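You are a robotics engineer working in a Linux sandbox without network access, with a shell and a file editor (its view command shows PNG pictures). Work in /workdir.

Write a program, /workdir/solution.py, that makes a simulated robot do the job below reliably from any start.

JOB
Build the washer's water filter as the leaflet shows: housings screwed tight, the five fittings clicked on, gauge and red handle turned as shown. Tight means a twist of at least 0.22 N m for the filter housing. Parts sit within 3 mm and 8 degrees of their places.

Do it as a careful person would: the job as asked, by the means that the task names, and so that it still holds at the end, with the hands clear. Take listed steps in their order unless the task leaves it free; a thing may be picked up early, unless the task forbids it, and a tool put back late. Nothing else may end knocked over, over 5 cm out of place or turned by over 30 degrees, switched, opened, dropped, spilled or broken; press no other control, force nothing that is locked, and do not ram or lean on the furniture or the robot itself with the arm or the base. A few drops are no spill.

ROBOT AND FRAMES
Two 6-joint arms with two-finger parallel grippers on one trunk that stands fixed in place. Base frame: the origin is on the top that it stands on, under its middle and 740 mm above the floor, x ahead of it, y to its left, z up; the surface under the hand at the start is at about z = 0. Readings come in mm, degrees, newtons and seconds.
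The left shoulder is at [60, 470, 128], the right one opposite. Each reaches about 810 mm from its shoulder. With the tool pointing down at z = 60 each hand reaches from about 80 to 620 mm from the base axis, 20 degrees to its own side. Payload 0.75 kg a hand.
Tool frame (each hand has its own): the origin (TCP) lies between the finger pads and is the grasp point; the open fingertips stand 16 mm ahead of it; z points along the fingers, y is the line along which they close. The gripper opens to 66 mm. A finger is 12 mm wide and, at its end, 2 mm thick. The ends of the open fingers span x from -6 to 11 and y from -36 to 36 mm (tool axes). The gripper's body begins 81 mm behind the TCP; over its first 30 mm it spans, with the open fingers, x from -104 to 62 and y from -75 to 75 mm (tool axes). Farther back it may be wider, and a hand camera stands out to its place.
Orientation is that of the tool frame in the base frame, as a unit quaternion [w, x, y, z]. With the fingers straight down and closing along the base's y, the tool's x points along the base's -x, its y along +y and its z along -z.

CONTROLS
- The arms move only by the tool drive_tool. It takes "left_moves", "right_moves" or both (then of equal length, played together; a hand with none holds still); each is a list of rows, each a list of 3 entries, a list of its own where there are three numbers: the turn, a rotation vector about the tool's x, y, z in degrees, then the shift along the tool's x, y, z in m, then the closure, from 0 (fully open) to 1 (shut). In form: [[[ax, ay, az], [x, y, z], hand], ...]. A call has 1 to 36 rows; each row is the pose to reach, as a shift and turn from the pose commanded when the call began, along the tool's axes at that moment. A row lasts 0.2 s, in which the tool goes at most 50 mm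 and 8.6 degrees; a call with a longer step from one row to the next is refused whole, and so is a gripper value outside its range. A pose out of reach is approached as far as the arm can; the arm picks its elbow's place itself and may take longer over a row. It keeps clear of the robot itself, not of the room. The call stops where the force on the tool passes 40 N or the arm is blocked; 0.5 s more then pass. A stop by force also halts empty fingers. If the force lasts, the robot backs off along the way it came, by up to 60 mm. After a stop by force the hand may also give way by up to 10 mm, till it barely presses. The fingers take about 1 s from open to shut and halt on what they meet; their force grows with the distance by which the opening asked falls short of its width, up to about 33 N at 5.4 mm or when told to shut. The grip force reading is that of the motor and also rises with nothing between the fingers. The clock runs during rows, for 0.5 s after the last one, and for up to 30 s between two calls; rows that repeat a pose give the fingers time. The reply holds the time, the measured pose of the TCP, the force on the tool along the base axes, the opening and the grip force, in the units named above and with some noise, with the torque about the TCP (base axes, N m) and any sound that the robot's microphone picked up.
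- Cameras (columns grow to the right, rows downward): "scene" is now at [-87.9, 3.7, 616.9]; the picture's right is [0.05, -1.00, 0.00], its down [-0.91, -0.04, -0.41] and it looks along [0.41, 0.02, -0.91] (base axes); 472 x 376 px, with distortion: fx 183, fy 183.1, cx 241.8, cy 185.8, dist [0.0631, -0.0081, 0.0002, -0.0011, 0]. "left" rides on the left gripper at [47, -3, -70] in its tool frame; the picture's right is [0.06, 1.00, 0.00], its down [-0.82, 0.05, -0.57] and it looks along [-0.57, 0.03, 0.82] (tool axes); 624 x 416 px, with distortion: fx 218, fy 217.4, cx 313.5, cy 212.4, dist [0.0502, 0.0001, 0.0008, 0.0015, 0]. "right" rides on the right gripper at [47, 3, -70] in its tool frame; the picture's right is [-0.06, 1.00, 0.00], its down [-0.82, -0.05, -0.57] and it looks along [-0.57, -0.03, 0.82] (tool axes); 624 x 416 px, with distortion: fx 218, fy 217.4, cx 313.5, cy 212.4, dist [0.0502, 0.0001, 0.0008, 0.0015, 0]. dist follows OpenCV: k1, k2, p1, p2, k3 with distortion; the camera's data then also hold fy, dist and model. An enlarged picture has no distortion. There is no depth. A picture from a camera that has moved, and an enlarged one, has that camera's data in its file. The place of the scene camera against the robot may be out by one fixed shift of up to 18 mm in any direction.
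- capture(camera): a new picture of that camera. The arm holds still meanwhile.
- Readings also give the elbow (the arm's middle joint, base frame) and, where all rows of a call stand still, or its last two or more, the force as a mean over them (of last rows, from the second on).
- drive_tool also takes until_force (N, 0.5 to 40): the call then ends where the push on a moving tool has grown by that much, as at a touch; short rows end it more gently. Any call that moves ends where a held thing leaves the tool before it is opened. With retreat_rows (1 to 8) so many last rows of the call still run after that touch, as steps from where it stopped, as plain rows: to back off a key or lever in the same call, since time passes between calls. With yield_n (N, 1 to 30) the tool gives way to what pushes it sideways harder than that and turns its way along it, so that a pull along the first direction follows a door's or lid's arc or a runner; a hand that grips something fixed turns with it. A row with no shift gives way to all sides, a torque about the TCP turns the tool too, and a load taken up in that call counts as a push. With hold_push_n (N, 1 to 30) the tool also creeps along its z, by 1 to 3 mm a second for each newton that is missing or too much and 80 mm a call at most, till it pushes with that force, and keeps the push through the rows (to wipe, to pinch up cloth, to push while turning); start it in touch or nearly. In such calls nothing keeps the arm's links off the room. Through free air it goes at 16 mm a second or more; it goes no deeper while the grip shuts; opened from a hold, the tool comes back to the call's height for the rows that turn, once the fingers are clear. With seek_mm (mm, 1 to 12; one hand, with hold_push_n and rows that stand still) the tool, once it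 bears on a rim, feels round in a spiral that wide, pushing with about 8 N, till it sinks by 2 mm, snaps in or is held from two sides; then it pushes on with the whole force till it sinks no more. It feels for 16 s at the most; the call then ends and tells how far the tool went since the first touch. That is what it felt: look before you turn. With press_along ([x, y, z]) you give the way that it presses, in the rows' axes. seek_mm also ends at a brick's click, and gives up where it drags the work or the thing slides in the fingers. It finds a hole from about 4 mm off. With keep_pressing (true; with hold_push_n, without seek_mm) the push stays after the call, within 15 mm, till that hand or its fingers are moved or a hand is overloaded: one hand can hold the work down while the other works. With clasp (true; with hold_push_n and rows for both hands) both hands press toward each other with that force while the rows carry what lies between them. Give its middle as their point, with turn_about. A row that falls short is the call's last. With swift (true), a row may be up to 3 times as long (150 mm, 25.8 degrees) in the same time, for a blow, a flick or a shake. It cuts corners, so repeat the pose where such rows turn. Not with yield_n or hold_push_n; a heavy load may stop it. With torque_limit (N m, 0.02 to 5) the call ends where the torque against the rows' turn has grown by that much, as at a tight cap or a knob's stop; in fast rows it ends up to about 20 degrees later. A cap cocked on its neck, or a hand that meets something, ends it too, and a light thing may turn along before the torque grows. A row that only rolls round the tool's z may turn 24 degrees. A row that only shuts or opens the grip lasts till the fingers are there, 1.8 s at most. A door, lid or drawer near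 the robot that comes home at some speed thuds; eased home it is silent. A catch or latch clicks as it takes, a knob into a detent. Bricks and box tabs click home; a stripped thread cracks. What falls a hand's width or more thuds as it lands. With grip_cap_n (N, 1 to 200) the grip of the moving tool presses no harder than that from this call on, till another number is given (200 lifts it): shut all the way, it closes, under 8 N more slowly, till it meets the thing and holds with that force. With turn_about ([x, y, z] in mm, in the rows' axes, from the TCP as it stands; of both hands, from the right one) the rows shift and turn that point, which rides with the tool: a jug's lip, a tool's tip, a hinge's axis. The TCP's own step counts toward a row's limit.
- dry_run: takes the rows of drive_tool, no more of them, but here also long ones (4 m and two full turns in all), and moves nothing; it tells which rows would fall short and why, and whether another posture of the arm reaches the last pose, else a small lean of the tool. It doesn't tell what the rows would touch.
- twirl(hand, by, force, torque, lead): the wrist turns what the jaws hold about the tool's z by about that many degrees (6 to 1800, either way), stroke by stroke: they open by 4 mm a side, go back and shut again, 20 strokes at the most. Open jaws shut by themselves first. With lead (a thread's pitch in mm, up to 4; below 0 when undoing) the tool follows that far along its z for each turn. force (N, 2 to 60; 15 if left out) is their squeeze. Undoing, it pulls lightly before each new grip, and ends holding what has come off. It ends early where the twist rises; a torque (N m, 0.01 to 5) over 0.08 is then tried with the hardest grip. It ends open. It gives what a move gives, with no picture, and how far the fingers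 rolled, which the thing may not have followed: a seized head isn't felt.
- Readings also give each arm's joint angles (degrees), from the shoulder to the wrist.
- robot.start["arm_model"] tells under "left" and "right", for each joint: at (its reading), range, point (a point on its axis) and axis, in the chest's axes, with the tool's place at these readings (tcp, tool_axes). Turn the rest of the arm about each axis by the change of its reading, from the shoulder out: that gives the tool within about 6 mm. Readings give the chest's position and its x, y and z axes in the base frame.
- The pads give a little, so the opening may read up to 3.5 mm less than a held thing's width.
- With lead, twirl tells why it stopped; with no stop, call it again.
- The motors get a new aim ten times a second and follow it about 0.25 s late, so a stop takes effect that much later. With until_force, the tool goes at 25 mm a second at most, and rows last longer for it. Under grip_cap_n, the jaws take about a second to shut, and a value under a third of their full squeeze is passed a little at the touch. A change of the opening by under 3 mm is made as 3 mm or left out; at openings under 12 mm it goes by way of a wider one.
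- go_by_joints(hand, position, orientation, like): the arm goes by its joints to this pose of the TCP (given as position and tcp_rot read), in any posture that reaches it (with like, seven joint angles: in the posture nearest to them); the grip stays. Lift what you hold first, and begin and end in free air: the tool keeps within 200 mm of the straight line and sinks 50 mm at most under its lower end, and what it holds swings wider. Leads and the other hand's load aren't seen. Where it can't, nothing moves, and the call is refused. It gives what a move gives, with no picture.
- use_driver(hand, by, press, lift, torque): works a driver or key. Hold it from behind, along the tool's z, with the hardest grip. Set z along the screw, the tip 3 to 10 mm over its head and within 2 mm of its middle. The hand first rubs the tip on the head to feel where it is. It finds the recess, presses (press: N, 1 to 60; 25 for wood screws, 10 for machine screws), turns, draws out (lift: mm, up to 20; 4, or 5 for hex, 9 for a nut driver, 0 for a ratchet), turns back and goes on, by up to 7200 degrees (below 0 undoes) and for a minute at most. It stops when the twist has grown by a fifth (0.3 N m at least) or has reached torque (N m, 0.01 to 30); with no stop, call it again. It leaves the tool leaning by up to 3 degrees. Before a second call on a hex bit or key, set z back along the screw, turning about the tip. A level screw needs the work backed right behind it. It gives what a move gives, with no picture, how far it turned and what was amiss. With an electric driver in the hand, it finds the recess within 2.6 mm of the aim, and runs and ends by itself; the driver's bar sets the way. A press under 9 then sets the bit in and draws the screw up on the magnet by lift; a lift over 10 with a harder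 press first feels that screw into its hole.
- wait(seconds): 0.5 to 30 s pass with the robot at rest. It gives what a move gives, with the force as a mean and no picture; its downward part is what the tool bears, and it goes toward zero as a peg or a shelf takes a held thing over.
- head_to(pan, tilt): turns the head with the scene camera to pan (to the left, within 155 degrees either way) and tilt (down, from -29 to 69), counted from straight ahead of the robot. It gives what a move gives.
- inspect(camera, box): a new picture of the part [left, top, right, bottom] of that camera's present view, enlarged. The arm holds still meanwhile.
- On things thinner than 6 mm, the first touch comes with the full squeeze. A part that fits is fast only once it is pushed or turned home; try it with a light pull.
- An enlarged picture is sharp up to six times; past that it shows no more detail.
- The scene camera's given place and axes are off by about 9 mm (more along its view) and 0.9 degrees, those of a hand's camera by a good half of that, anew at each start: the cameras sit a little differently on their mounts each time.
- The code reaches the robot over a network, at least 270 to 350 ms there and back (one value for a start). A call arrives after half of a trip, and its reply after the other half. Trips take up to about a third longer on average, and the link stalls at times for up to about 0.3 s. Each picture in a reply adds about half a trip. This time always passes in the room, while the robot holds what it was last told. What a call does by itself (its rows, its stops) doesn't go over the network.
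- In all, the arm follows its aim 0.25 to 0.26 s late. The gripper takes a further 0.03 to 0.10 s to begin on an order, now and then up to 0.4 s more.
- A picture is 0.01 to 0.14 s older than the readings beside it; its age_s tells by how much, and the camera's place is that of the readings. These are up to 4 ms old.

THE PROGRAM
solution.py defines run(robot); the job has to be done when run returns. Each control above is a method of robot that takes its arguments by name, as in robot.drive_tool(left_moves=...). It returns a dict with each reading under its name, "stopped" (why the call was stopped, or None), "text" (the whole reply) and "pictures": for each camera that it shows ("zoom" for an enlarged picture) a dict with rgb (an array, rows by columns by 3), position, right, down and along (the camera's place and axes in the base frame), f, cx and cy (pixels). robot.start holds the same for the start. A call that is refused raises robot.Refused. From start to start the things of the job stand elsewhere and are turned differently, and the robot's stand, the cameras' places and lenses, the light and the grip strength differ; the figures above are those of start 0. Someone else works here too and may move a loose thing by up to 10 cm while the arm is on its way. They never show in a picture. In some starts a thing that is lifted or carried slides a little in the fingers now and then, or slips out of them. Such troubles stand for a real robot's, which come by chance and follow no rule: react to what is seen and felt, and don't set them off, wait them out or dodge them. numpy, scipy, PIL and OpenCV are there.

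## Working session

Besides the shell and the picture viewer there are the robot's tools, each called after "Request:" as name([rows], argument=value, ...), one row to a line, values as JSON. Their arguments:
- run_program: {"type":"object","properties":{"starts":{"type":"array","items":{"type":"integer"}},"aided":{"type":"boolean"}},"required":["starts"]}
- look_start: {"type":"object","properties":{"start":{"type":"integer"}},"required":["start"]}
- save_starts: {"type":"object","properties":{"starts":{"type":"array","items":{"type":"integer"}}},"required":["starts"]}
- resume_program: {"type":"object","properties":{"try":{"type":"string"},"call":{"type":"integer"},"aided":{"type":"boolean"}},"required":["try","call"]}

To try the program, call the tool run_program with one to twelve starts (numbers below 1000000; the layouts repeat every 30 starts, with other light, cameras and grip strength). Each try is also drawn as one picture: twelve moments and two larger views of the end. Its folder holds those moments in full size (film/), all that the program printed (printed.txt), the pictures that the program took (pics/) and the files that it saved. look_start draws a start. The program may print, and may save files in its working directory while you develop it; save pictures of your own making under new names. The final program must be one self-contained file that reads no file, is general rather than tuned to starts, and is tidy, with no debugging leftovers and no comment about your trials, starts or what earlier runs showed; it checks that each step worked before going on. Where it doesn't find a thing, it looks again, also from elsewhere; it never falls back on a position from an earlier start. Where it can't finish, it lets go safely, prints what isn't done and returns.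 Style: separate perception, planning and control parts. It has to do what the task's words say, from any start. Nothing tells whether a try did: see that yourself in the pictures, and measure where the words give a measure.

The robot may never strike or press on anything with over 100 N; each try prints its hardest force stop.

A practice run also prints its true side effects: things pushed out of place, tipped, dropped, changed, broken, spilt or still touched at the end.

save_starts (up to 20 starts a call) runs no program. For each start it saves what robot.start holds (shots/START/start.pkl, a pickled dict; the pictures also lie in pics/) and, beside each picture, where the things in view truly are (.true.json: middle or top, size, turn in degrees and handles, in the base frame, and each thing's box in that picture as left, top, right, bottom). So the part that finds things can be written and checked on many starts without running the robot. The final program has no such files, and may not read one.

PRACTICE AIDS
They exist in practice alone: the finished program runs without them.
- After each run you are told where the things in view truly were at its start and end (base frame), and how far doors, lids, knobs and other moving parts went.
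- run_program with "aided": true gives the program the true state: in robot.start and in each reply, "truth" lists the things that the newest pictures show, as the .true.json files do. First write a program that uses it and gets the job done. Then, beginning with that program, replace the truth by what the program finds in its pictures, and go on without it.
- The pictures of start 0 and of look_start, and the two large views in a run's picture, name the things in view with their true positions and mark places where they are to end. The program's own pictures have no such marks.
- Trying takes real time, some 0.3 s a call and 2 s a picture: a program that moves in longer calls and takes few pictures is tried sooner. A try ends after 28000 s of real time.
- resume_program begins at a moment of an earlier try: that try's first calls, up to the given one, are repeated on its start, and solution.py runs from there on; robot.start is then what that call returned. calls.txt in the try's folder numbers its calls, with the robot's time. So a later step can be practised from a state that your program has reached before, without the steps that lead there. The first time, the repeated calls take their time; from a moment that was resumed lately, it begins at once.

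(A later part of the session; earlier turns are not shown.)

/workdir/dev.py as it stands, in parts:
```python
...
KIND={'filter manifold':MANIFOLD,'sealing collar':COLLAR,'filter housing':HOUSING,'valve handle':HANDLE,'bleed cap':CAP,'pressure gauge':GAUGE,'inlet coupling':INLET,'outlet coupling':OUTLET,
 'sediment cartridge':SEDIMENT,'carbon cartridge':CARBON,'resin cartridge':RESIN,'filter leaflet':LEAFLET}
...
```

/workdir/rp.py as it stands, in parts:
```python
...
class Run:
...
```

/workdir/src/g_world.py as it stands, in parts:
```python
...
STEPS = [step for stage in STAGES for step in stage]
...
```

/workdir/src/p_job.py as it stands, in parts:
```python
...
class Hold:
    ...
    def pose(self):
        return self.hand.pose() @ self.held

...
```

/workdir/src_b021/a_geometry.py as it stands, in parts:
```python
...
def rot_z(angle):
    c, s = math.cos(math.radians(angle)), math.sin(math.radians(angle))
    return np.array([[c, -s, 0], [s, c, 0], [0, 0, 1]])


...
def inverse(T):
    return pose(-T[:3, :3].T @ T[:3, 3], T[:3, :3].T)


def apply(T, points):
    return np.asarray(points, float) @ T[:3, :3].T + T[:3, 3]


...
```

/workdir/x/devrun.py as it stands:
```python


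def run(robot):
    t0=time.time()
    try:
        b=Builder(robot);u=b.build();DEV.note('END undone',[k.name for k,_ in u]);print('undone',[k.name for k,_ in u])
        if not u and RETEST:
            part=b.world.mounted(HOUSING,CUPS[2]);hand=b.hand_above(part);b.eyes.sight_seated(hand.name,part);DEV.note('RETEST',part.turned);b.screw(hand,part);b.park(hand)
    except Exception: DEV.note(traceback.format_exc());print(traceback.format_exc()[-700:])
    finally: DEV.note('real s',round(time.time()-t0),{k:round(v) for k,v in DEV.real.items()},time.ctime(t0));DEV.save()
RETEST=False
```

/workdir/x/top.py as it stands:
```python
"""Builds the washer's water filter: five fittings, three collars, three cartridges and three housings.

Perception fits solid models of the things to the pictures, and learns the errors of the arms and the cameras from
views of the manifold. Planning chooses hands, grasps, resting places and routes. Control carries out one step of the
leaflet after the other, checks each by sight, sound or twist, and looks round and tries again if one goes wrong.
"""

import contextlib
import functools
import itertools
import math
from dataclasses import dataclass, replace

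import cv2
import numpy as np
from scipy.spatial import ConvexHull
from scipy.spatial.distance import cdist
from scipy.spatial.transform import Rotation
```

Request:
run_program(starts=[38,39,43,44,45,46,47,49,60,61,62,63], aided=true)

```text
start 38: the program ran to its end; ended at 1806 s after 1190 calls; force stops 0; side effects: none; picture: runs/024_start38/film.png
truly, at the start (base frame, mm): filter manifold middle [277.0, -76.0, 34.0], turned -90.0 degrees; sealing collar middle [426.0, 79.0, 5.0], turned -24.0 degrees; sediment cartridge middle [539.0, -365.0, 46.0], turned -109.0 degrees; sealing collar middle [188.0, 165.0, 5.0], turned -62.0 degrees; carbon cartridge middle [468.0, -294.0, 46.0], turned 94.0 degrees; sealing collar middle [466.0, 355.0, 5.0], turned -55.0 degrees; resin cartridge middle [395.0, -106.0, 46.0], turned 31.0 degrees; filter housing middle [409.0, 207.0, 27.0], turned 22.0 degrees; filter housing middle [279.0, 365.0, 27.0], turned 83.0 degrees; filter housing middle [290.0, 207.0, 27.0], turned 62.0 degrees; inlet coupling middle [396.0, -178.0, 13.0], turned 165.0 degrees; outlet coupling middle [137.0, -283.0, 13.0], turned 176.0 degrees; valve handle middle [386.0, -8.0, 12.0], turned -129.0 degrees; bleed cap middle [127.0, -325.0, 10.0], turned 78.0 degrees; pressure gauge middle [391.0, -333.0, 17.0], turned -39.0 degrees; filter leaflet middle [673.0, -33.0, 133.0], turned -100.0 degrees
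truly, at the end (base frame, mm): filter manifold middle [276.0, -75.0, 34.0], turned -89.0 degrees; sealing collar middle [303.0, 13.0, 39.0], turned -41.0 degrees; sediment cartridge middle [303.0, 13.0, 80.0], turned 58.0 degrees; sealing collar middle [305.0, -75.0, 39.0], turned -67.0 degrees; carbon cartridge middle [304.0, -76.0, 81.0], turned 125.0 degrees; sealing collar middle [304.0, -163.0, 39.0], turned -103.0 degrees; resin cartridge middle [305.0, -163.0, 82.0], turned 47.0 degrees; filter housing middle [304.0, -75.0, 89.0], turned 102.0 degrees; filter housing middle [305.0, -163.0, 89.0], turned 83.0 degrees; filter housing middle [303.0, 13.0, 89.0], turned 27.0 degrees; inlet coupling middle [239.0, 63.0, 60.0], turned 63.0 degrees; outlet coupling middle [242.0, -213.0, 59.0], turned 135.0 degrees; valve handle middle [240.0, -9.0, 53.0], turned 92.0 degrees; bleed cap middle [240.0, -75.0, 48.0], turned 64.0 degrees; pressure gauge middle [241.0, -141.0, 55.0], turned -89.0 degrees
undone []

start 39: the program ran to its end; ended at 2006 s after 1498 calls; force stops 1, the hardest at 40 N; side effects: none; picture: runs/024_start39/film.png
truly, at the start (base frame, mm): filter manifold middle [301.0, -68.0, 34.0], turned -88.0 degrees; sealing collar middle [440.0, 55.0, 5.0], turned -38.0 degrees; sediment cartridge middle [204.0, -439.0, 46.0], turned -96.0 degrees; sealing collar middle [298.0, 389.0, 5.0], turned -124.0 degrees; carbon cartridge middle [383.0, -309.0, 46.0], turned -175.0 degrees; sealing collar middle [298.0, 158.0, 5.0], turned -73.0 degrees; resin cartridge middle [344.0, -513.0, 46.0], turned 139.0 degrees; filter housing middle [353.0, 263.0, 27.0], turned -10.0 degrees; filter housing middle [482.0, 337.0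, 27.0], turned 75.0 degrees; filter housing middle [157.0, 265.0, 27.0], turned -79.0 degrees; inlet coupling middle [492.0, -247.0, 13.0], turned -147.0 degrees; outlet coupling middle [175.0, -227.0, 13.0], turned 14.0 degrees; valve handle middle [267.0, -294.0, 12.0], turned 89.0 degrees; bleed cap middle [419.0, -158.0, 10.0], turned 15.0 degrees; pressure gauge middle [263.0, -364.0, 17.0], turned 81.0 degrees; filter leaflet middle [658.0, -157.0, 133.0], turned -90.0 degrees
truly, at the end (base frame, mm): filter manifold middle [301.0, -68.0, 34.0], turned -88.0 degrees; sealing collar middle [327.0, 21.0, 39.0], turned -52.0 degrees; sediment cartridge middle [327.0, 22.0, 81.0], turned -77.0 degrees; sealing collar middle [333.0, -155.0, 38.0], turned 177.0 degrees; carbon cartridge middle [330.0, -67.0, 80.0], turned -144.0 degrees; sealing collar middle [329.0, -67.0, 39.0], turned -88.0 degrees; resin cartridge middle [332.0, -156.0, 80.0], turned -175.0 degrees; filter housing middle [326.0, 21.0, 89.0], turned 164.0 degrees; filter housing middle [332.0, -155.0, 89.0], turned 34.0 degrees; filter housing middle [329.0, -67.0, 89.0], turned 78.0 degrees; inlet coupling middle [261.0, 69.0, 59.0], turned -179.0 degrees; outlet coupling middle [270.0, -207.0, 59.0], turned 108.0 degrees; valve handle middle [263.0, -3.0, 53.0], turned 91.0 degrees; bleed cap middle [265.0, -69.0, 48.0], turned 62.0 degrees; pressure gauge middle [268.0, -135.0, 55.0], turned -89.0 degrees
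undone []

start 43: the program ran to its end; ended at 1836 s after 1221 calls; force stops 0; side effects: none; picture: runs/024_start43/film.png
truly, at the start (base frame, mm): filter manifold middle [251.0, 2.0, 34.0], turned -91.0 degrees; sealing collar middle [378.0, 314.0, 5.0], turned -1.0 degrees; sediment cartridge middle [227.0, -387.0, 46.0], turned 163.0 degrees; sealing collar middle [298.0, 229.0, 5.0], turned 22.0 degrees; carbon cartridge middle [228.0, -236.0, 46.0], turned -132.0 degrees; sealing collar middle [15.0, 161.0, 5.0], turned 176.0 degrees; resin cartridge middle [291.0, -323.0, 46.0], turned 43.0 degrees; filter housing middle [390.0, 76.0, 27.0], turned 107.0 degrees; filter housing middle [203.0, 417.0, 27.0], turned -100.0 degrees; filter housing middle [397.0, 414.0, 27.0], turned -133.0 degrees; inlet coupling middle [197.0, -312.0, 13.0], turned 8.0 degrees; outlet coupling middle [-7.0, -257.0, 13.0], turned 167.0 degrees; valve handle middle [402.0, -429.0, 12.0], turned 44.0 degrees; bleed cap middle [279.0, -383.0, 10.0], turned 63.0 degrees; pressure gauge middle [401.0, -143.0, 17.0], turned -133.0 degrees; filter leaflet middle [612.0, -47.0, 133.0], turned -73.0 degrees
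truly, at the end (base frame, mm): filter manifold middle [251.0, 3.0, 34.0], turned -91.0 degrees; sealing collar middle [278.0, -86.0, 39.0], turned -30.0 degrees; sediment cartridge middle [281.0, 91.0, 80.0], turned 103.0 degrees; sealing collar middle [281.0, 90.0, 39.0], turned 4.0 degrees; carbon cartridge middle [279.0, 1.0, 81.0], turned -136.0 degrees; sealing collar middle [279.0, 2.0, 39.0], turned -174.0 degrees; resin cartridge middle [277.0, -87.0, 81.0], turned 73.0 degrees; filter housing middle [280.0, 90.0, 89.0], turned -33.0 degrees; filter housing middle [279.0, 2.0, 89.0], turned -2.0 degrees; filter housing middle [277.0, -86.0, 89.0], turned 128.0 degrees; inlet coupling middle [217.0, 141.0, 59.0], turned 47.0 degrees; outlet coupling middle [212.0, -135.0, 59.0], turned 149.0 degrees; valve handle middle [216.0, 69.0, 53.0], turned -90.0 degrees; bleed cap middle [215.0, 3.0, 48.0], turned 152.0 degrees; pressure gauge middle [214.0, -63.0, 55.0], turned -92.0 degrees
undone []

start 44: the program ran to its end; ended at 2081 s after 1469 calls; force stops 0; side effects: none; picture: runs/024_start44/film.png
truly, at the start (base frame, mm): filter manifold middle [318.0, -29.0, 34.0], turned -100.0 degrees; sealing collar middle [197.0, 242.0, 5.0], turned -93.0 degrees; sediment cartridge middle [312.0, -303.0, 46.0], turned 47.0 degrees; sealing collar middle [416.0, 217.0, 5.0], turned -136.0 degrees; carbon cartridge middle [226.0, -388.0, 46.0], turned -115.0 degrees; sealing collar middle [276.0, 254.0, 5.0], turned -92.0 degrees; resin cartridge middle [118.0, -174.0, 46.0], turned -73.0 degrees; filter housing middle [495.0, 426.0, 27.0], turned -37.0 degrees; filter housing middle [514.0, 303.0, 27.0], turned 5.0 degrees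; filter housing middle [273.0, 365.0, 27.0], turned 158.0 degrees; inlet coupling middle [190.0, -296.0, 13.0], turned 33.0 degrees; outlet coupling middle [539.0, -261.0, 13.0], turned -106.0 degrees; valve handle middle [471.0, -230.0, 12.0], turned 124.0 degrees; bleed cap middle [447.0, -338.0, 10.0], turned -161.0 degrees; pressure gauge middle [109.0, -10.0, 17.0], turned -67.0 degrees; filter leaflet middle [680.0, 38.0, 133.0], turned -83.0 degrees
truly, at the end (base frame, mm): filter manifold middle [318.0, -32.0, 34.0], turned -100.0 degrees; sealing collar middle [330.0, -123.0, 38.0], turned -173.0 degrees; sediment cartridge middle [360.0, 51.0, 81.0], turned 8.0 degrees; carbon cartridge middle [345.0, -37.0, 80.0], turned -96.0 degrees; sealing collar middle [345.0, -37.0, 39.0], turned 0.0 degrees; resin cartridge middle [329.0, -124.0, 80.0], turned -100.0 degrees; filter housing middle [330.0, -123.0, 89.0], turned -20.0 degrees; filter housing middle [361.0, 50.0, 89.0], turned -89.0 degrees; filter housing middle [345.0, -37.0, 89.0], turned -26.0 degrees; inlet coupling middle [306.0, 110.0, 59.0], turned 174.0 degrees; outlet coupling middle [258.0, -162.0, 59.0], turned 63.0 degrees; valve handle middle [294.0, 39.0, 53.0], turned -99.0 degrees; bleed cap middle [282.0, -26.0, 48.0], turned -110.0 degrees; pressure gauge middle [271.0, -91.0, 55.0], turned -100.0 degrees
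undone []

start 45: the program ran to its end; ended at 2068 s after 1475 calls; force stops 0; side effects: none; picture: runs/024_start45/film.png
truly, at the start (base frame, mm): filter manifold middle [252.0, 100.0, 34.0], turned -88.0 degrees; sealing collar middle [114.0, 171.0, 5.0], turned 29.0 degrees; sediment cartridge middle [367.0, -278.0, 46.0], turned 25.0 degrees; sealing collar middle [393.0, 254.0, 5.0], turned 15.0 degrees; carbon cartridge middle [409.0, -80.0, 46.0], turned -84.0 degrees; sealing collar middle [397.0, 9.0, 5.0], turned 41.0 degrees; resin cartridge middle [242.0, -237.0, 46.0], turned -92.0 degrees; filter housing middle [542.0, 352.0, 27.0], turned 174.0 degrees; filter housing middle [300.0, 383.0, 27.0], turned -90.0 degrees; filter housing middle [200.0, 408.0, 27.0], turned -132.0 degrees; inlet coupling middle [370.0, 104.0, 13.0], turned 173.0 degrees; outlet coupling middle [80.0, -51.0, 13.0], turned 42.0 degrees; valve handle middle [453.0, -226.0, 12.0], turned -48.0 degrees; bleed cap middle [162.0, -109.0, 10.0], turned -33.0 degrees; pressure gauge middle [162.0, -218.0, 17.0], turned -30.0 degrees; filter leaflet middle [608.0, 73.0, 133.0], turned -106.0 degrees
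truly, at the end (base frame, mm): filter manifold middle [253.0, 100.0, 34.0], turned -88.0 degrees; sealing collar middle [283.0, 13.0, 39.0], turned 27.0 degrees; sediment cartridge middle [278.0, 189.0, 80.0], turned 107.0 degrees; sealing collar middle [278.0, 189.0, 39.0], turned 1.0 degrees; carbon cartridge middle [281.0, 102.0, 82.0], turned -26.0 degrees; sealing collar middle [280.0, 101.0, 39.0], turned 72.0 degrees; resin cartridge middle [284.0, 12.0, 81.0], turned -77.0 degrees; filter housing middle [284.0, 13.0, 89.0], turned -118.0 degrees; filter housing middle [277.0, 189.0, 89.0], turned 57.0 degrees; filter housing middle [281.0, 101.0, 89.0], turned 130.0 degrees; inlet coupling middle [212.0, 236.0, 59.0], turned 61.0 degrees; outlet coupling middle [221.0, -39.0, 59.0], turned -171.0 degrees; valve handle middle [214.0, 164.0, 53.0], turned -89.0 degrees; bleed cap middle [217.0, 98.0, 48.0], turned 14.0 degrees; pressure gauge middle [219.0, 32.0, 55.0], turned -88.0 degrees
undone []

start 46: the program ran to its end; ended at 2186 s after 1769 calls; force stops 0; side effects: none; picture: runs/024_start46/film.png
truly, at the start (base frame, mm): filter manifold middle [169.0, -67.0, 34.0], turned 103.0 degrees; sealing collar middle [292.0, 343.0, 5.0], turned -121.0 degrees; sediment cartridge middle [420.0, -27.0, 46.0], turned 147.0 degrees; sealing collar middle [274.0, 223.0, 5.0], turned 75.0 degrees; carbon cartridge middle [318.0, 45.0, 46.0], turned -117.0 degrees; sealing collar middle [371.0, -111.0, 5.0], turned -164.0 degrees; resin cartridge middle [509.0, -126.0, 46.0], turned 59.0 degrees; filter housing middle [482.0, 307.0, 27.0], turned 38.0 degrees; filter housing middle [507.0, 169.0, 27.0], turned 112.0 degrees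; filter housing middle [381.0, 162.0, 27.0], turned -157.0 degrees; inlet coupling middle [195.0, -391.0, 13.0], turned 29.0 degrees; outlet coupling middle [606.0, -250.0, 13.0], turned 100.0 degrees; valve handle middle [451.0, -235.0, 12.0], turned -36.0 degrees; bleed cap middle [366.0, -189.0, 10.0], turned -44.0 degrees; pressure gauge middle [302.0, -326.0, 17.0], turned 118.0 degrees; filter leaflet middle [677.0, 34.0, 133.0], turned -95.0 degrees
truly, at the end (base frame, mm): filter manifold middle [170.0, -67.0, 34.0], turned 103.0 degrees; sealing collar middle [123.0, 12.0, 39.0], turned -155.0 degrees; sediment cartridge middle [161.0, -159.0, 80.0], turned -154.0 degrees; carbon cartridge middle [142.0, -73.0, 80.0], turned -89.0 degrees; sealing collar middle [161.0, -159.0, 39.0], turned -122.0 degrees; resin cartridge middle [123.0, 13.0, 80.0], turned 179.0 degrees; filter housing middle [123.0, 12.0, 89.0], turned 25.0 degrees; filter housing middle [142.0, -73.0, 89.0], turned 148.0 degrees; filter housing middle [162.0, -159.0, 89.0], turned 72.0 degrees; inlet coupling middle [236.0, -194.0, 59.0], turned 97.0 degrees; outlet coupling middle [174.0, 75.0, 59.0], turned -87.0 degrees; valve handle middle [220.0, -124.0, 53.0], turned 105.0 degrees; bleed cap middle [205.0, -59.0, 48.0], turned -17.0 degrees; pressure gauge middle [190.0, 5.0, 55.0], turned 102.0 degrees
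outlet coupling: the outlet coupling is not where it was
resin cartridge: stopped in row 1 (right hand): the held thing left the tool; the commanded pose is now the measured one
undone []

start 47: the program ran to its end; ended at 1954 s after 1334 calls; force stops 0; side effects: none; picture: runs/024_start47/film.png
truly, at the start (base frame, mm): filter manifold middle [295.0, -24.0, 34.0], turned -89.0 degrees; sealing collar middle [458.0, 96.0, 5.0], turned 78.0 degrees; sediment cartridge middle [478.0, -307.0, 46.0], turned 108.0 degrees; sealing collar middle [73.0, 209.0, 5.0], turned -154.0 degrees; carbon cartridge middle [468.0, -144.0, 46.0], turned 136.0 degrees; sealing collar middle [531.0, 226.0, 5.0], turned 159.0 degrees; resin cartridge middle [401.0, -142.0, 46.0], turned 12.0 degrees; filter housing middle [200.0, 357.0, 27.0], turned 37.0 degrees; filter housing middle [120.0, 93.0, 27.0], turned 91.0 degrees; filter housing middle [371.0, 238.0, 27.0], turned -74.0 degrees; inlet coupling middle [297.0, -281.0, 13.0], turned -83.0 degrees; outlet coupling middle [437.0, -27.0, 13.0], turned -86.0 degrees; valve handle middle [293.0, -449.0, 12.0], turned -166.0 degrees; bleed cap middle [193.0, -385.0, 10.0], turned 127.0 degrees; pressure gauge middle [443.0, -405.0, 17.0], turned -132.0 degrees; filter leaflet middle [674.0, -151.0, 133.0], turned -82.0 degrees
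truly, at the end (base frame, mm): filter manifold middle [293.0, -25.0, 34.0], turned -88.0 degrees; sealing collar middle [318.0, 65.0, 38.0], turned 66.0 degrees; sediment cartridge middle [318.0, 65.0, 80.0], turned -175.0 degrees; sealing collar middle [324.0, -112.0, 39.0], turned -179.0 degrees; carbon cartridge middle [321.0, -25.0, 81.0], turned 166.0 degrees; sealing collar middle [322.0, -24.0, 39.0], turned 87.0 degrees; resin cartridge middle [324.0, -113.0, 81.0], turned 12.0 degrees; filter housing middle [324.0, -112.0, 89.0], turned 64.0 degrees; filter housing middle [321.0, -24.0, 89.0], turned 3.0 degrees; filter housing middle [318.0, 64.0, 89.0], turned 40.0 degrees; inlet coupling middle [253.0, 112.0, 59.0], turned -12.0 degrees; outlet coupling middle [262.0, -164.0, 59.0], turned 118.0 degrees; valve handle middle [255.0, 40.0, 53.0], turned 93.0 degrees; bleed cap middle [257.0, -26.0, 48.0], turned 159.0 degrees; pressure gauge middle [259.0, -92.0, 55.0], turned -88.0 degrees
undone []

start 49: the program ran to its end; ended at 2027 s after 1254 calls; force stops 0; side effects: none; picture: runs/024_start49/film.png
truly, at the start (base frame, mm): filter manifold middle [296.0, -66.0, 34.0], turned -90.0 degrees; sealing collar middle [413.0, 324.0, 5.0], turned -105.0 degrees; sediment cartridge middle [177.0, -288.0, 46.0], turned 105.0 degrees; sealing collar middle [455.0, 79.0, 5.0], turned -121.0 degrees; carbon cartridge middle [545.0, -264.0, 46.0], turned 88.0 degrees; sealing collar middle [141.0, 194.0, 5.0], turned -28.0 degrees; resin cartridge middle [90.0, -115.0, 46.0], turned 109.0 degrees; filter housing middle [234.0, 369.0, 27.0], turned 61.0 degrees; filter housing middle [512.0, -21.0, 27.0], turned 166.0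 degrees; filter housing middle [296.0, 181.0, 27.0], turned 85.0 degrees; inlet coupling middle [410.0, -142.0, 13.0], turned -23.0 degrees; outlet coupling middle [452.0, -407.0, 13.0], turned 118.0 degrees; valve handle middle [415.0, -17.0, 12.0], turned 173.0 degrees; bleed cap middle [411.0, -196.0, 10.0], turned -39.0 degrees; pressure gauge middle [183.0, -211.0, 17.0], turned -89.0 degrees; filter leaflet middle [686.0, 54.0, 133.0], turned -87.0 degrees
truly, at the end (base frame, mm): filter manifold middle [296.0, -65.0, 34.0], turned -90.0 degrees; sealing collar middle [324.0, -153.0, 39.0], turned -170.0 degrees; sediment cartridge middle [323.0, 25.0, 81.0], turned 151.0 degrees; sealing collar middle [324.0, 22.0, 39.0], turned -136.0 degrees; carbon cartridge middle [323.0, -65.0, 80.0], turned 116.0 degrees; sealing collar middle [323.0, -65.0, 39.0], turned -1.0 degrees; resin cartridge middle [324.0, -153.0, 80.0], turned 61.0 degrees; filter housing middle [325.0, -153.0, 89.0], turned 46.0 degrees; filter housing middle [323.0, 23.0, 89.0], turned 151.0 degrees; filter housing middle [324.0, -65.0, 89.0], turned 105.0 degrees; inlet coupling middle [259.0, 73.0, 59.0], turned -13.0 degrees; outlet coupling middle [261.0, -203.0, 59.0], turned 15.0 degrees; valve handle middle [259.0, 1.0, 53.0], turned -91.0 degrees; bleed cap middle [260.0, -65.0, 48.0], turned 7.0 degrees; pressure gauge middle [260.0, -131.0, 55.0], turned -90.0 degrees
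undone []

start 60: the program ran to its end; ended at 1801 s after 1243 calls; force stops 0; side effects: none; picture: runs/024_start60/film.png
truly, at the start (base frame, mm): filter manifold middle [209.0, 7.0, 34.0], turned -107.0 degrees; sealing collar middle [389.0, 377.0, 5.0], turned -160.0 degrees; sediment cartridge middle [129.0, -248.0, 46.0], turned 86.0 degrees; sealing collar middle [281.0, 355.0, 5.0], turned -132.0 degrees; carbon cartridge middle [432.0, 68.0, 46.0], turned -35.0 degrees; sealing collar middle [370.0, 223.0, 5.0], turned 127.0 degrees; resin cartridge middle [380.0, -140.0, 46.0], turned 62.0 degrees; filter housing middle [489.0, 262.0, 27.0], turned 9.0 degrees; filter housing middle [80.0, 280.0, 27.0], turned -42.0 degrees; filter housing middle [439.0, 482.0, 27.0], turned -87.0 degrees; inlet coupling middle [360.0, -81.0, 13.0], turned -8.0 degrees; outlet coupling middle [257.0, -341.0, 13.0], turned -41.0 degrees; valve handle middle [295.0, -249.0, 12.0], turned -137.0 degrees; bleed cap middle [456.0, -222.0, 10.0], turned -34.0 degrees; pressure gauge middle [389.0, -276.0, 17.0], turned 112.0 degrees; filter leaflet middle [623.0, -65.0, 133.0], turned -89.0 degrees
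truly, at the end (base frame, mm): filter manifold middle [209.0, 7.0, 34.0], turned -107.0 degrees; sealing collar middle [211.0, -85.0, 39.0], turned 72.0 degrees; sediment cartridge middle [262.0, 84.0, 80.0], turned 106.0 degrees; sealing collar middle [237.0, -1.0, 39.0], turned -174.0 degrees; carbon cartridge middle [237.0, 0.0, 80.0], turned -49.0 degrees; sealing collar middle [260.0, 83.0, 39.0], turned 95.0 degrees; resin cartridge middle [212.0, -86.0, 80.0], turned 89.0 degrees; filter housing middle [236.0, -1.0, 89.0], turned 116.0 degrees; filter housing middle [261.0, 84.0, 89.0], turned 44.0 degrees; filter housing middle [211.0, -85.0, 89.0], turned 110.0 degrees; inlet coupling middle [214.0, 150.0, 59.0], turned 22.0 degrees; outlet coupling middle [135.0, -115.0, 60.0], turned 101.0 degrees; valve handle middle [193.0, 81.0, 53.0], turned -106.0 degrees; bleed cap middle [175.0, 17.0, 48.0], turned -54.0 degrees; pressure gauge middle [156.0, -46.0, 55.0], turned -106.0 degrees
undone []

start 61: the program ran to its end; ended at 2110 s after 1513 calls; force stops 0; side effects: none; picture: runs/024_start61/film.png
truly, at the start (base frame, mm): filter manifold middle [217.0, -10.0, 34.0], turned -97.0 degrees; sealing collar middle [307.0, 243.0, 5.0], turned -8.0 degrees; sediment cartridge middle [388.0, -193.0, 46.0], turned 19.0 degrees; sealing collar middle [297.0, 393.0, 5.0], turned -102.0 degrees; carbon cartridge middle [365.0, -24.0, 46.0], turned 155.0 degrees; sealing collar middle [208.0, 395.0, 5.0], turned 114.0 degrees; resin cartridge middle [304.0, -385.0, 46.0], turned -159.0 degrees; filter housing middle [185.0, 245.0, 27.0], turned 178.0 degrees; filter housing middle [405.0, 173.0, 27.0], turned -80.0 degrees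; filter housing middle [417.0, 368.0, 27.0], turned 165.0 degrees; inlet coupling middle [113.0, -287.0, 13.0], turned 178.0 degrees; outlet coupling middle [395.0, -436.0, 13.0], turned 33.0 degrees; valve handle middle [456.0, -190.0, 12.0], turned -28.0 degrees; bleed cap middle [98.0, -202.0, 10.0], turned -115.0 degrees; pressure gauge middle [422.0, -303.0, 17.0], turned 136.0 degrees; filter leaflet middle [636.0, 137.0, 133.0], turned -97.0 degrees
truly, at the end (base frame, mm): filter manifold middle [218.0, -11.0, 34.0], turned -97.0 degrees; sealing collar middle [257.0, 73.0, 39.0], turned -62.0 degrees; sediment cartridge middle [256.0, 74.0, 80.0], turned 89.0 degrees; sealing collar middle [234.0, -101.0, 39.0], turned -133.0 degrees; carbon cartridge middle [245.0, -15.0, 81.0], turned 163.0 degrees; sealing collar middle [246.0, -14.0, 39.0], turned 42.0 degrees; resin cartridge middle [235.0, -102.0, 81.0], turned -106.0 degrees; filter housing middle [246.0, -14.0, 89.0], turned 96.0 degrees; filter housing middle [257.0, 73.0, 89.0], turned 35.0 degrees; filter housing middle [235.0, -101.0, 89.0], turned 79.0 degrees; inlet coupling middle [200.0, 131.0, 59.0], turned -53.0 degrees; outlet coupling middle [165.0, -143.0, 59.0], turned -173.0 degrees; valve handle middle [191.0, 59.0, 53.0], turned 82.0 degrees; bleed cap middle [182.0, -6.0, 48.0], turned -92.0 degrees; pressure gauge middle [174.0, -71.0, 55.0], turned -97.0 degrees
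undone []

start 62: the program ran to its end; ended at 1799 s after 1180 calls; force stops 0; side effects: none; picture: runs/024_start62/film.png
truly, at the start (base frame, mm): filter manifold middle [262.0, -61.0, 34.0], turned -83.0 degrees; sealing collar middle [344.0, 295.0, 5.0], turned 24.0 degrees; sediment cartridge middle [327.0, -316.0, 46.0], turned 91.0 degrees; sealing collar middle [156.0, 317.0, 5.0], turned 28.0 degrees; carbon cartridge middle [437.0, -181.0, 46.0], turned 114.0 degrees; sealing collar middle [472.0, -81.0, 5.0], turned -16.0 degrees; resin cartridge middle [327.0, -393.0, 46.0], turned 172.0 degrees; filter housing middle [416.0, 40.0, 27.0], turned 67.0 degrees; filter housing middle [435.0, 183.0, 27.0], turned 175.0 degrees; filter housing middle [112.0, 200.0, 27.0], turned 158.0 degrees; inlet coupling middle [483.0, -276.0, 13.0], turned 34.0 degrees; outlet coupling middle [239.0, -481.0, 13.0], turned -43.0 degrees; valve handle middle [124.0, -230.0, 12.0], turned 50.0 degrees; bleed cap middle [396.0, -347.0, 10.0], turned -74.0 degrees; pressure gauge middle [432.0, -425.0, 17.0], turned -81.0 degrees; filter leaflet middle [643.0, 28.0, 133.0], turned -83.0 degrees
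truly, at the end (base frame, mm): filter manifold middle [263.0, -60.0, 34.0], turned -83.0 degrees; sealing collar middle [291.0, -56.0, 38.0], turned 40.0 degrees; sediment cartridge middle [280.0, 31.0, 80.0], turned -54.0 degrees; sealing collar middle [302.0, -143.0, 39.0], turned 25.0 degrees; carbon cartridge middle [291.0, -57.0, 80.0], turned 135.0 degrees; sealing collar middle [279.0, 31.0, 39.0], turned 8.0 degrees; resin cartridge middle [302.0, -144.0, 80.0], turned -152.0 degrees; filter housing middle [280.0, 31.0, 89.0], turned -100.0 degrees; filter housing middle [291.0, -57.0, 89.0], turned 106.0 degrees; filter housing middle [302.0, -144.0, 89.0], turned 77.0 degrees; inlet coupling middle [210.0, 72.0, 59.0], turned -141.0 degrees; outlet coupling middle [245.0, -201.0, 59.0], turned 126.0 degrees; valve handle middle [219.0, 1.0, 53.0], turned 98.0 degrees; bleed cap middle [228.0, -65.0, 48.0], turned 172.0 degrees; pressure gauge middle [236.0, -130.0, 55.0], turned -83.0 degrees
undone []

start 63: the program ran to its end; ended at 2217 s after 1691 calls; force stops 0; side effects: none; picture: runs/024_start63/film.png
truly, at the start (base frame, mm): filter manifold middle [229.0, 99.0, 34.0], turned -91.0 degrees; sealing collar middle [212.0, 513.0, 5.0], turned -55.0 degrees; sediment cartridge middle [94.0, -36.0, 46.0], turned -151.0 degrees; sealing collar middle [263.0, 321.0, 5.0], turned -63.0 degrees; carbon cartridge middle [365.0, -63.0, 46.0], turned 22.0 degrees; sealing collar middle [403.0, 155.0, 5.0], turned -138.0 degrees; resin cartridge middle [412.0, -306.0, 46.0], turned -33.0 degrees; filter housing middle [410.0, 308.0, 27.0], turned 101.0 degrees; filter housing middle [354.0, 431.0, 27.0], turned -146.0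 degrees; filter housing middle [162.0, 337.0, 27.0], turned 7.0 degrees; inlet coupling middle [390.0, 57.0, 13.0], turned -38.0 degrees; outlet coupling middle [-5.0, -281.0, 13.0], turned 101.0 degrees; valve handle middle [302.0, -138.0, 12.0], turned 148.0 degrees; bleed cap middle [174.0, -152.0, 10.0], turned 160.0 degrees; pressure gauge middle [255.0, -315.0, 17.0], turned 161.0 degrees; filter leaflet middle [625.0, 23.0, 133.0], turned -77.0 degrees
truly, at the end (base frame, mm): filter manifold middle [229.0, 101.0, 34.0], turned -91.0 degrees; sealing collar middle [256.0, 12.0, 39.0], turned -96.0 degrees; sediment cartridge middle [258.0, 189.0, 80.0], turned -144.0 degrees; sealing collar middle [258.0, 188.0, 38.0], turned -77.0 degrees; carbon cartridge middle [257.0, 101.0, 80.0], turned -103.0 degrees; sealing collar middle [257.0, 100.0, 39.0], turned -153.0 degrees; resin cartridge middle [256.0, 12.0, 80.0], turned 11.0 degrees; filter housing middle [256.0, 12.0, 89.0], turned 39.0 degrees; filter housing middle [257.0, 100.0, 89.0], turned 54.0 degrees; filter housing middle [259.0, 188.0, 89.0], turned 10.0 degrees; inlet coupling middle [196.0, 239.0, 60.0], turned -105.0 degrees; outlet coupling middle [191.0, -37.0, 59.0], turned -31.0 degrees; valve handle middle [194.0, 167.0, 53.0], turned 91.0 degrees; bleed cap middle [193.0, 101.0, 48.0], turned 99.0 degrees; pressure gauge middle [192.0, 35.0, 55.0], turned -89.0 degrees
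pressure gauge: stopped in row 5 (right hand): the held thing left the tool; the commanded pose is now the measured one
carbon cartridge: stopped in row 6 (left hand): the held thing left the tool; the commanded pose is now the measured one
housing: stopped in row 6 (left hand): the held thing left the tool; the commanded pose is now the measured one
housing: stopped in row 6 (right hand): the held thing left the tool; the commanded pose is now the measured one
undone []
```

```bash
cd /workdir; cat > endcheck.py <<'E'
from rp import *
import glob
HOME={'collar':38.5,'housing':89.2,'cartridge':80.2,'coupling':59.3,'handle':53,'cap':48,'gauge':55}
rows=[]
for d in sorted(glob.glob('runs/'+sys.argv[1]+'_*')):
    if not os.path.exists(d+'/log.pkl'): continue
    R=Run(d[5:]);last={};mani=None
    for n,c in enumerate(R.calls):
        tr=c[2].get('truth') if c[3] is not None else None
        if not tr: continue
        m=[t for t in tr if 'manifold' in t['name']]
        if not m: continue
        M=inverse(pose((*m[0]['centre'][:2],0),rot_z(m[0]['yaw'])))
        for t in tr:
            k=t['name'].split()[-1]
            if k not in HOME: continue
            p=apply(M,t['centre']);seats=[at for kind,at in STEPS if kind is KIND[t['name']]]
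            at=min(seats,key=lambda a:np.linalg.norm(p[:2]-a))
            if np.linalg.norm(p[:2]-at)<8 and p[2]>30: last[k,at]=(p-(*at,HOME[k]),t['tilt'],n+1)
    if len(last)<14: print(d,'only',len(last))
    for (k,at),(e,tilt,n) in last.items(): rows.append((k,np.linalg.norm(e),tilt,e,d[5:],at,n))
for k in HOME:
    r=[x for x in rows if x[0]==k];print(k,len(r),'dist',np.percentile([x[1] for x in r],[50,90,100]),'tilt',np.percentile([x[2] for x in r],[50,90,100]),'z',np.percentile([x[3][2] for x in r],[50,90,100]))
for x in sorted(rows,key=lambda x:-x[1])[:int(sys.argv[2])]: print(x[0],round(x[1],1),*x[2:])
E
python3 endcheck.py '02[134]' 14; grep -E "TROUBLE|MOVED|!!.*stopped|SHORT|Error" runs/024_start*/log.txt | grep -v "TROUBLE stopped" | cut -c10-150
```

```text
collar 102 dist [0.95 1.56 2.47] tilt [0. 0. 0.] z [0.5 0.5 0.5]
housing 102 dist [0.55 1.03 1.75] tilt [0. 0. 0.] z [-0.2 -0.2 -0.2]
cartridge 102 dist [1.25 1.94 3.25] tilt [  1.   2. 180.] z [-0.2  0.8  1.8]
coupling 68 dist [0.91 1.45 1.86] tilt [0. 0. 0.] z [-0.3  0.7  0.7]
handle 34 dist [0.65 1.   1.31] tilt [0. 0. 0.] z [0. 0. 0.]
cap 34 dist [0.55 0.8  1.  ] tilt [0. 0. 0.] z [0. 0. 0.]
gauge 34 dist [0.65 0.99 1.14] tilt [0. 0. 0.] z [0. 0. 0.]
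cartridge 3.2 3 [1.61 2.7  0.8 ] 023_start42 (-88.0, 28.0) 1634
collar 2.5 0 [1.64 1.78 0.5 ] 021_start16 (-88.0, 28.0) 1586
cartridge 2.4 2 [2.24 0.21 0.8 ] 023_start42 (88.0, 28.0) 1634
cartridge 2.4 2 [-2.  -1.   0.8] 024_start49 (-88.0, 28.0) 1253
cartridge 2.3 1 [-0.62  2.04  0.8 ] 023_start40 (88.0, 28.0) 1806
cartridge 2.2 2 [1.82 0.94 0.8 ] 023_start34 (88.0, 28.0) 2177
cartridge 2.1 1 [ 0.67  2.02 -0.2 ] 021_start16 (-88.0, 28.0) 1586
cartridge 2.1 2 [ 1.98 -0.05  0.8 ] 021_start9 (0.0, 28.0) 1719
cartridge 2.1 1 [-1.02  0.05  1.8 ] 024_start45 (0.0, 28.0) 1473
cartridge 2.1 0 [ 0.06  2.06 -0.2 ] 024_start60 (88.0, 28.0) 1241
collar 2.1 0 [ 0.  -2.   0.5] 023_start37 (-88.0, 28.0) 1472
cartridge 1.9 2 [ 1.67 -0.59  0.8 ] 023_start31 (0.0, 28.0) 1379
cartridge 1.9 0 [ 0.49 -0.54  1.8 ] 024_start38 (88.0, 28.0) 1189
cartridge 1.9 0 [ 1.46  1.24 -0.2 ] 023_start34 (0.0, 28.0) 2177
start39/log.txt: 980    !! drive_tool stopped in row 2 (left hand): the force on the tool passed its limit at 40 N (the readings are from aft
start46/log.txt: 515    MOVED pressure gauge [367.0, -274.0, 18.0] tilt 6 by 83
start46/log.txt: 517    MOVED pressure gauge [368.0, -273.0, 17.0] tilt 0 by 23
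start46/log.txt: 665 TROUBLE the outlet coupling is not where it was
start46/log.txt: 670    MOVED outlet coupling [29.0, -154.0, 13.0] tilt 90 by 999
start46/log.txt:1143    MOVED resin cartridge [452.0, -63.0, 18.0] tilt 90 by 84
start46/log.txt:1144    !! drive_tool stopped in row 1 (right hand): the held thing left the tool; the commanded pose is now the measured one
start46/log.txt:1145    !! SHORT drive_tool (row 3: the arm is stretched; short by 9.0 mm and 0.0 degrees)
start61/log.txt: 605    MOVED sealing collar [293.0, 189.0, 5.0] tilt 0 by 55
start62/log.txt: 296    MOVED pressure gauge [466.0, -364.0, 17.0] tilt 1 by 69
start63/log.txt: 614    !! drive_tool stopped in row 5 (right hand): the held thing left the tool; the commanded pose is now the measured one
start63/log.txt: 618    MOVED pressure gauge [256.0, -316.0, 17.0] tilt 0 by 999
start63/log.txt: 965    !! drive_tool stopped in row 6 (left hand): the held thing left the tool; the commanded pose is now the measured one 
start63/log.txt: 970    MOVED carbon cartridge [309.0, -87.0, 18.0] tilt 90 by 999
start63/log.txt:1367    !! drive_tool stopped in row 6 (left hand): the held thing left the tool; the commanded pose is now the measured one 
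start63/log.txt:1371    MOVED filter housing [530.0, 328.0, 27.0] tilt 90 by 202
start63/log.txt:1542    !! drive_tool stopped in row 6 (right hand): the held thing left the tool; the commanded pose is now the measured one
start63/log.txt:1547    MOVED filter housing [387.0, 8.0, 27.0] tilt 90 by 157
```

```bash
cd /workdir && ls && wc -l src/* && cat build.sh && ls runs | tail -30
```

```text
__pycache__
armdata.pkl
armdata.py
armlook.py
ba.py
build.sh
caltest.py
dev.py
e1.py
ed.py
endcheck.py
fitfinger.py
fitmani.py
fitmani2.py
fitmani3.py
fitparts.py
lg
lint.py
mem.py
mem2.py
mk.sh
mont.py
pics
rp.py
runs
seated.pkl
sheet.py
shots
solution.py
src
src_b020
src_b021
src_old
st.py
start0
stiff.py
t1.py
t10.py
t2.py
t3.py
t4.py
t5.py
t6.py
t7.py
t8.py
t9.py
tight.py
v
x
    82 src/a_geometry.py
   116 src/b_solids.py
   147 src/c_models.py
   195 src/d_edges.py
    75 src/e_kinematics.py
    96 src/e_sightings.py
   212 src/f_finder.py
   164 src/g_world.py
   254 src/h_planner.py
   201 src/k_drive.py
   206 src/m_eyes.py
   514 src/p_job.py
  2262 total
#!/bin/bash
# ./build.sh [final | extra-file]
cd /workdir
F=$(for n in a_geometry b_solids c_models e_kinematics d_edges e_sightings f_finder m_eyes g_world h_planner k_drive p_job; do echo src/$n.py; done)
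if [ "$1" = final ]; then (cat x/top.py; for f in $F; do printf '\n\n'; grep -v '#D$' $f; done) > solution.py
else (cat x/top.py x/devlog.py; for f in $F; do printf '\n\n'; cat $f; done; cat ${1:-x/devrun.py}) > solution.py; fi
python3 -m py_compile solution.py && wc -l solution.py
021_start8
021_start9
022_start0
022_start11
022_start14
022_start3
023_start30
023_start31
023_start32
023_start33
023_start34
023_start35
023_start36
023_start37
023_start40
023_start41
023_start42
023_start48
024_start38
024_start39
024_start43
024_start44
024_start45
024_start46
024_start47
024_start49
024_start60
024_start61
024_start62
024_start63
```

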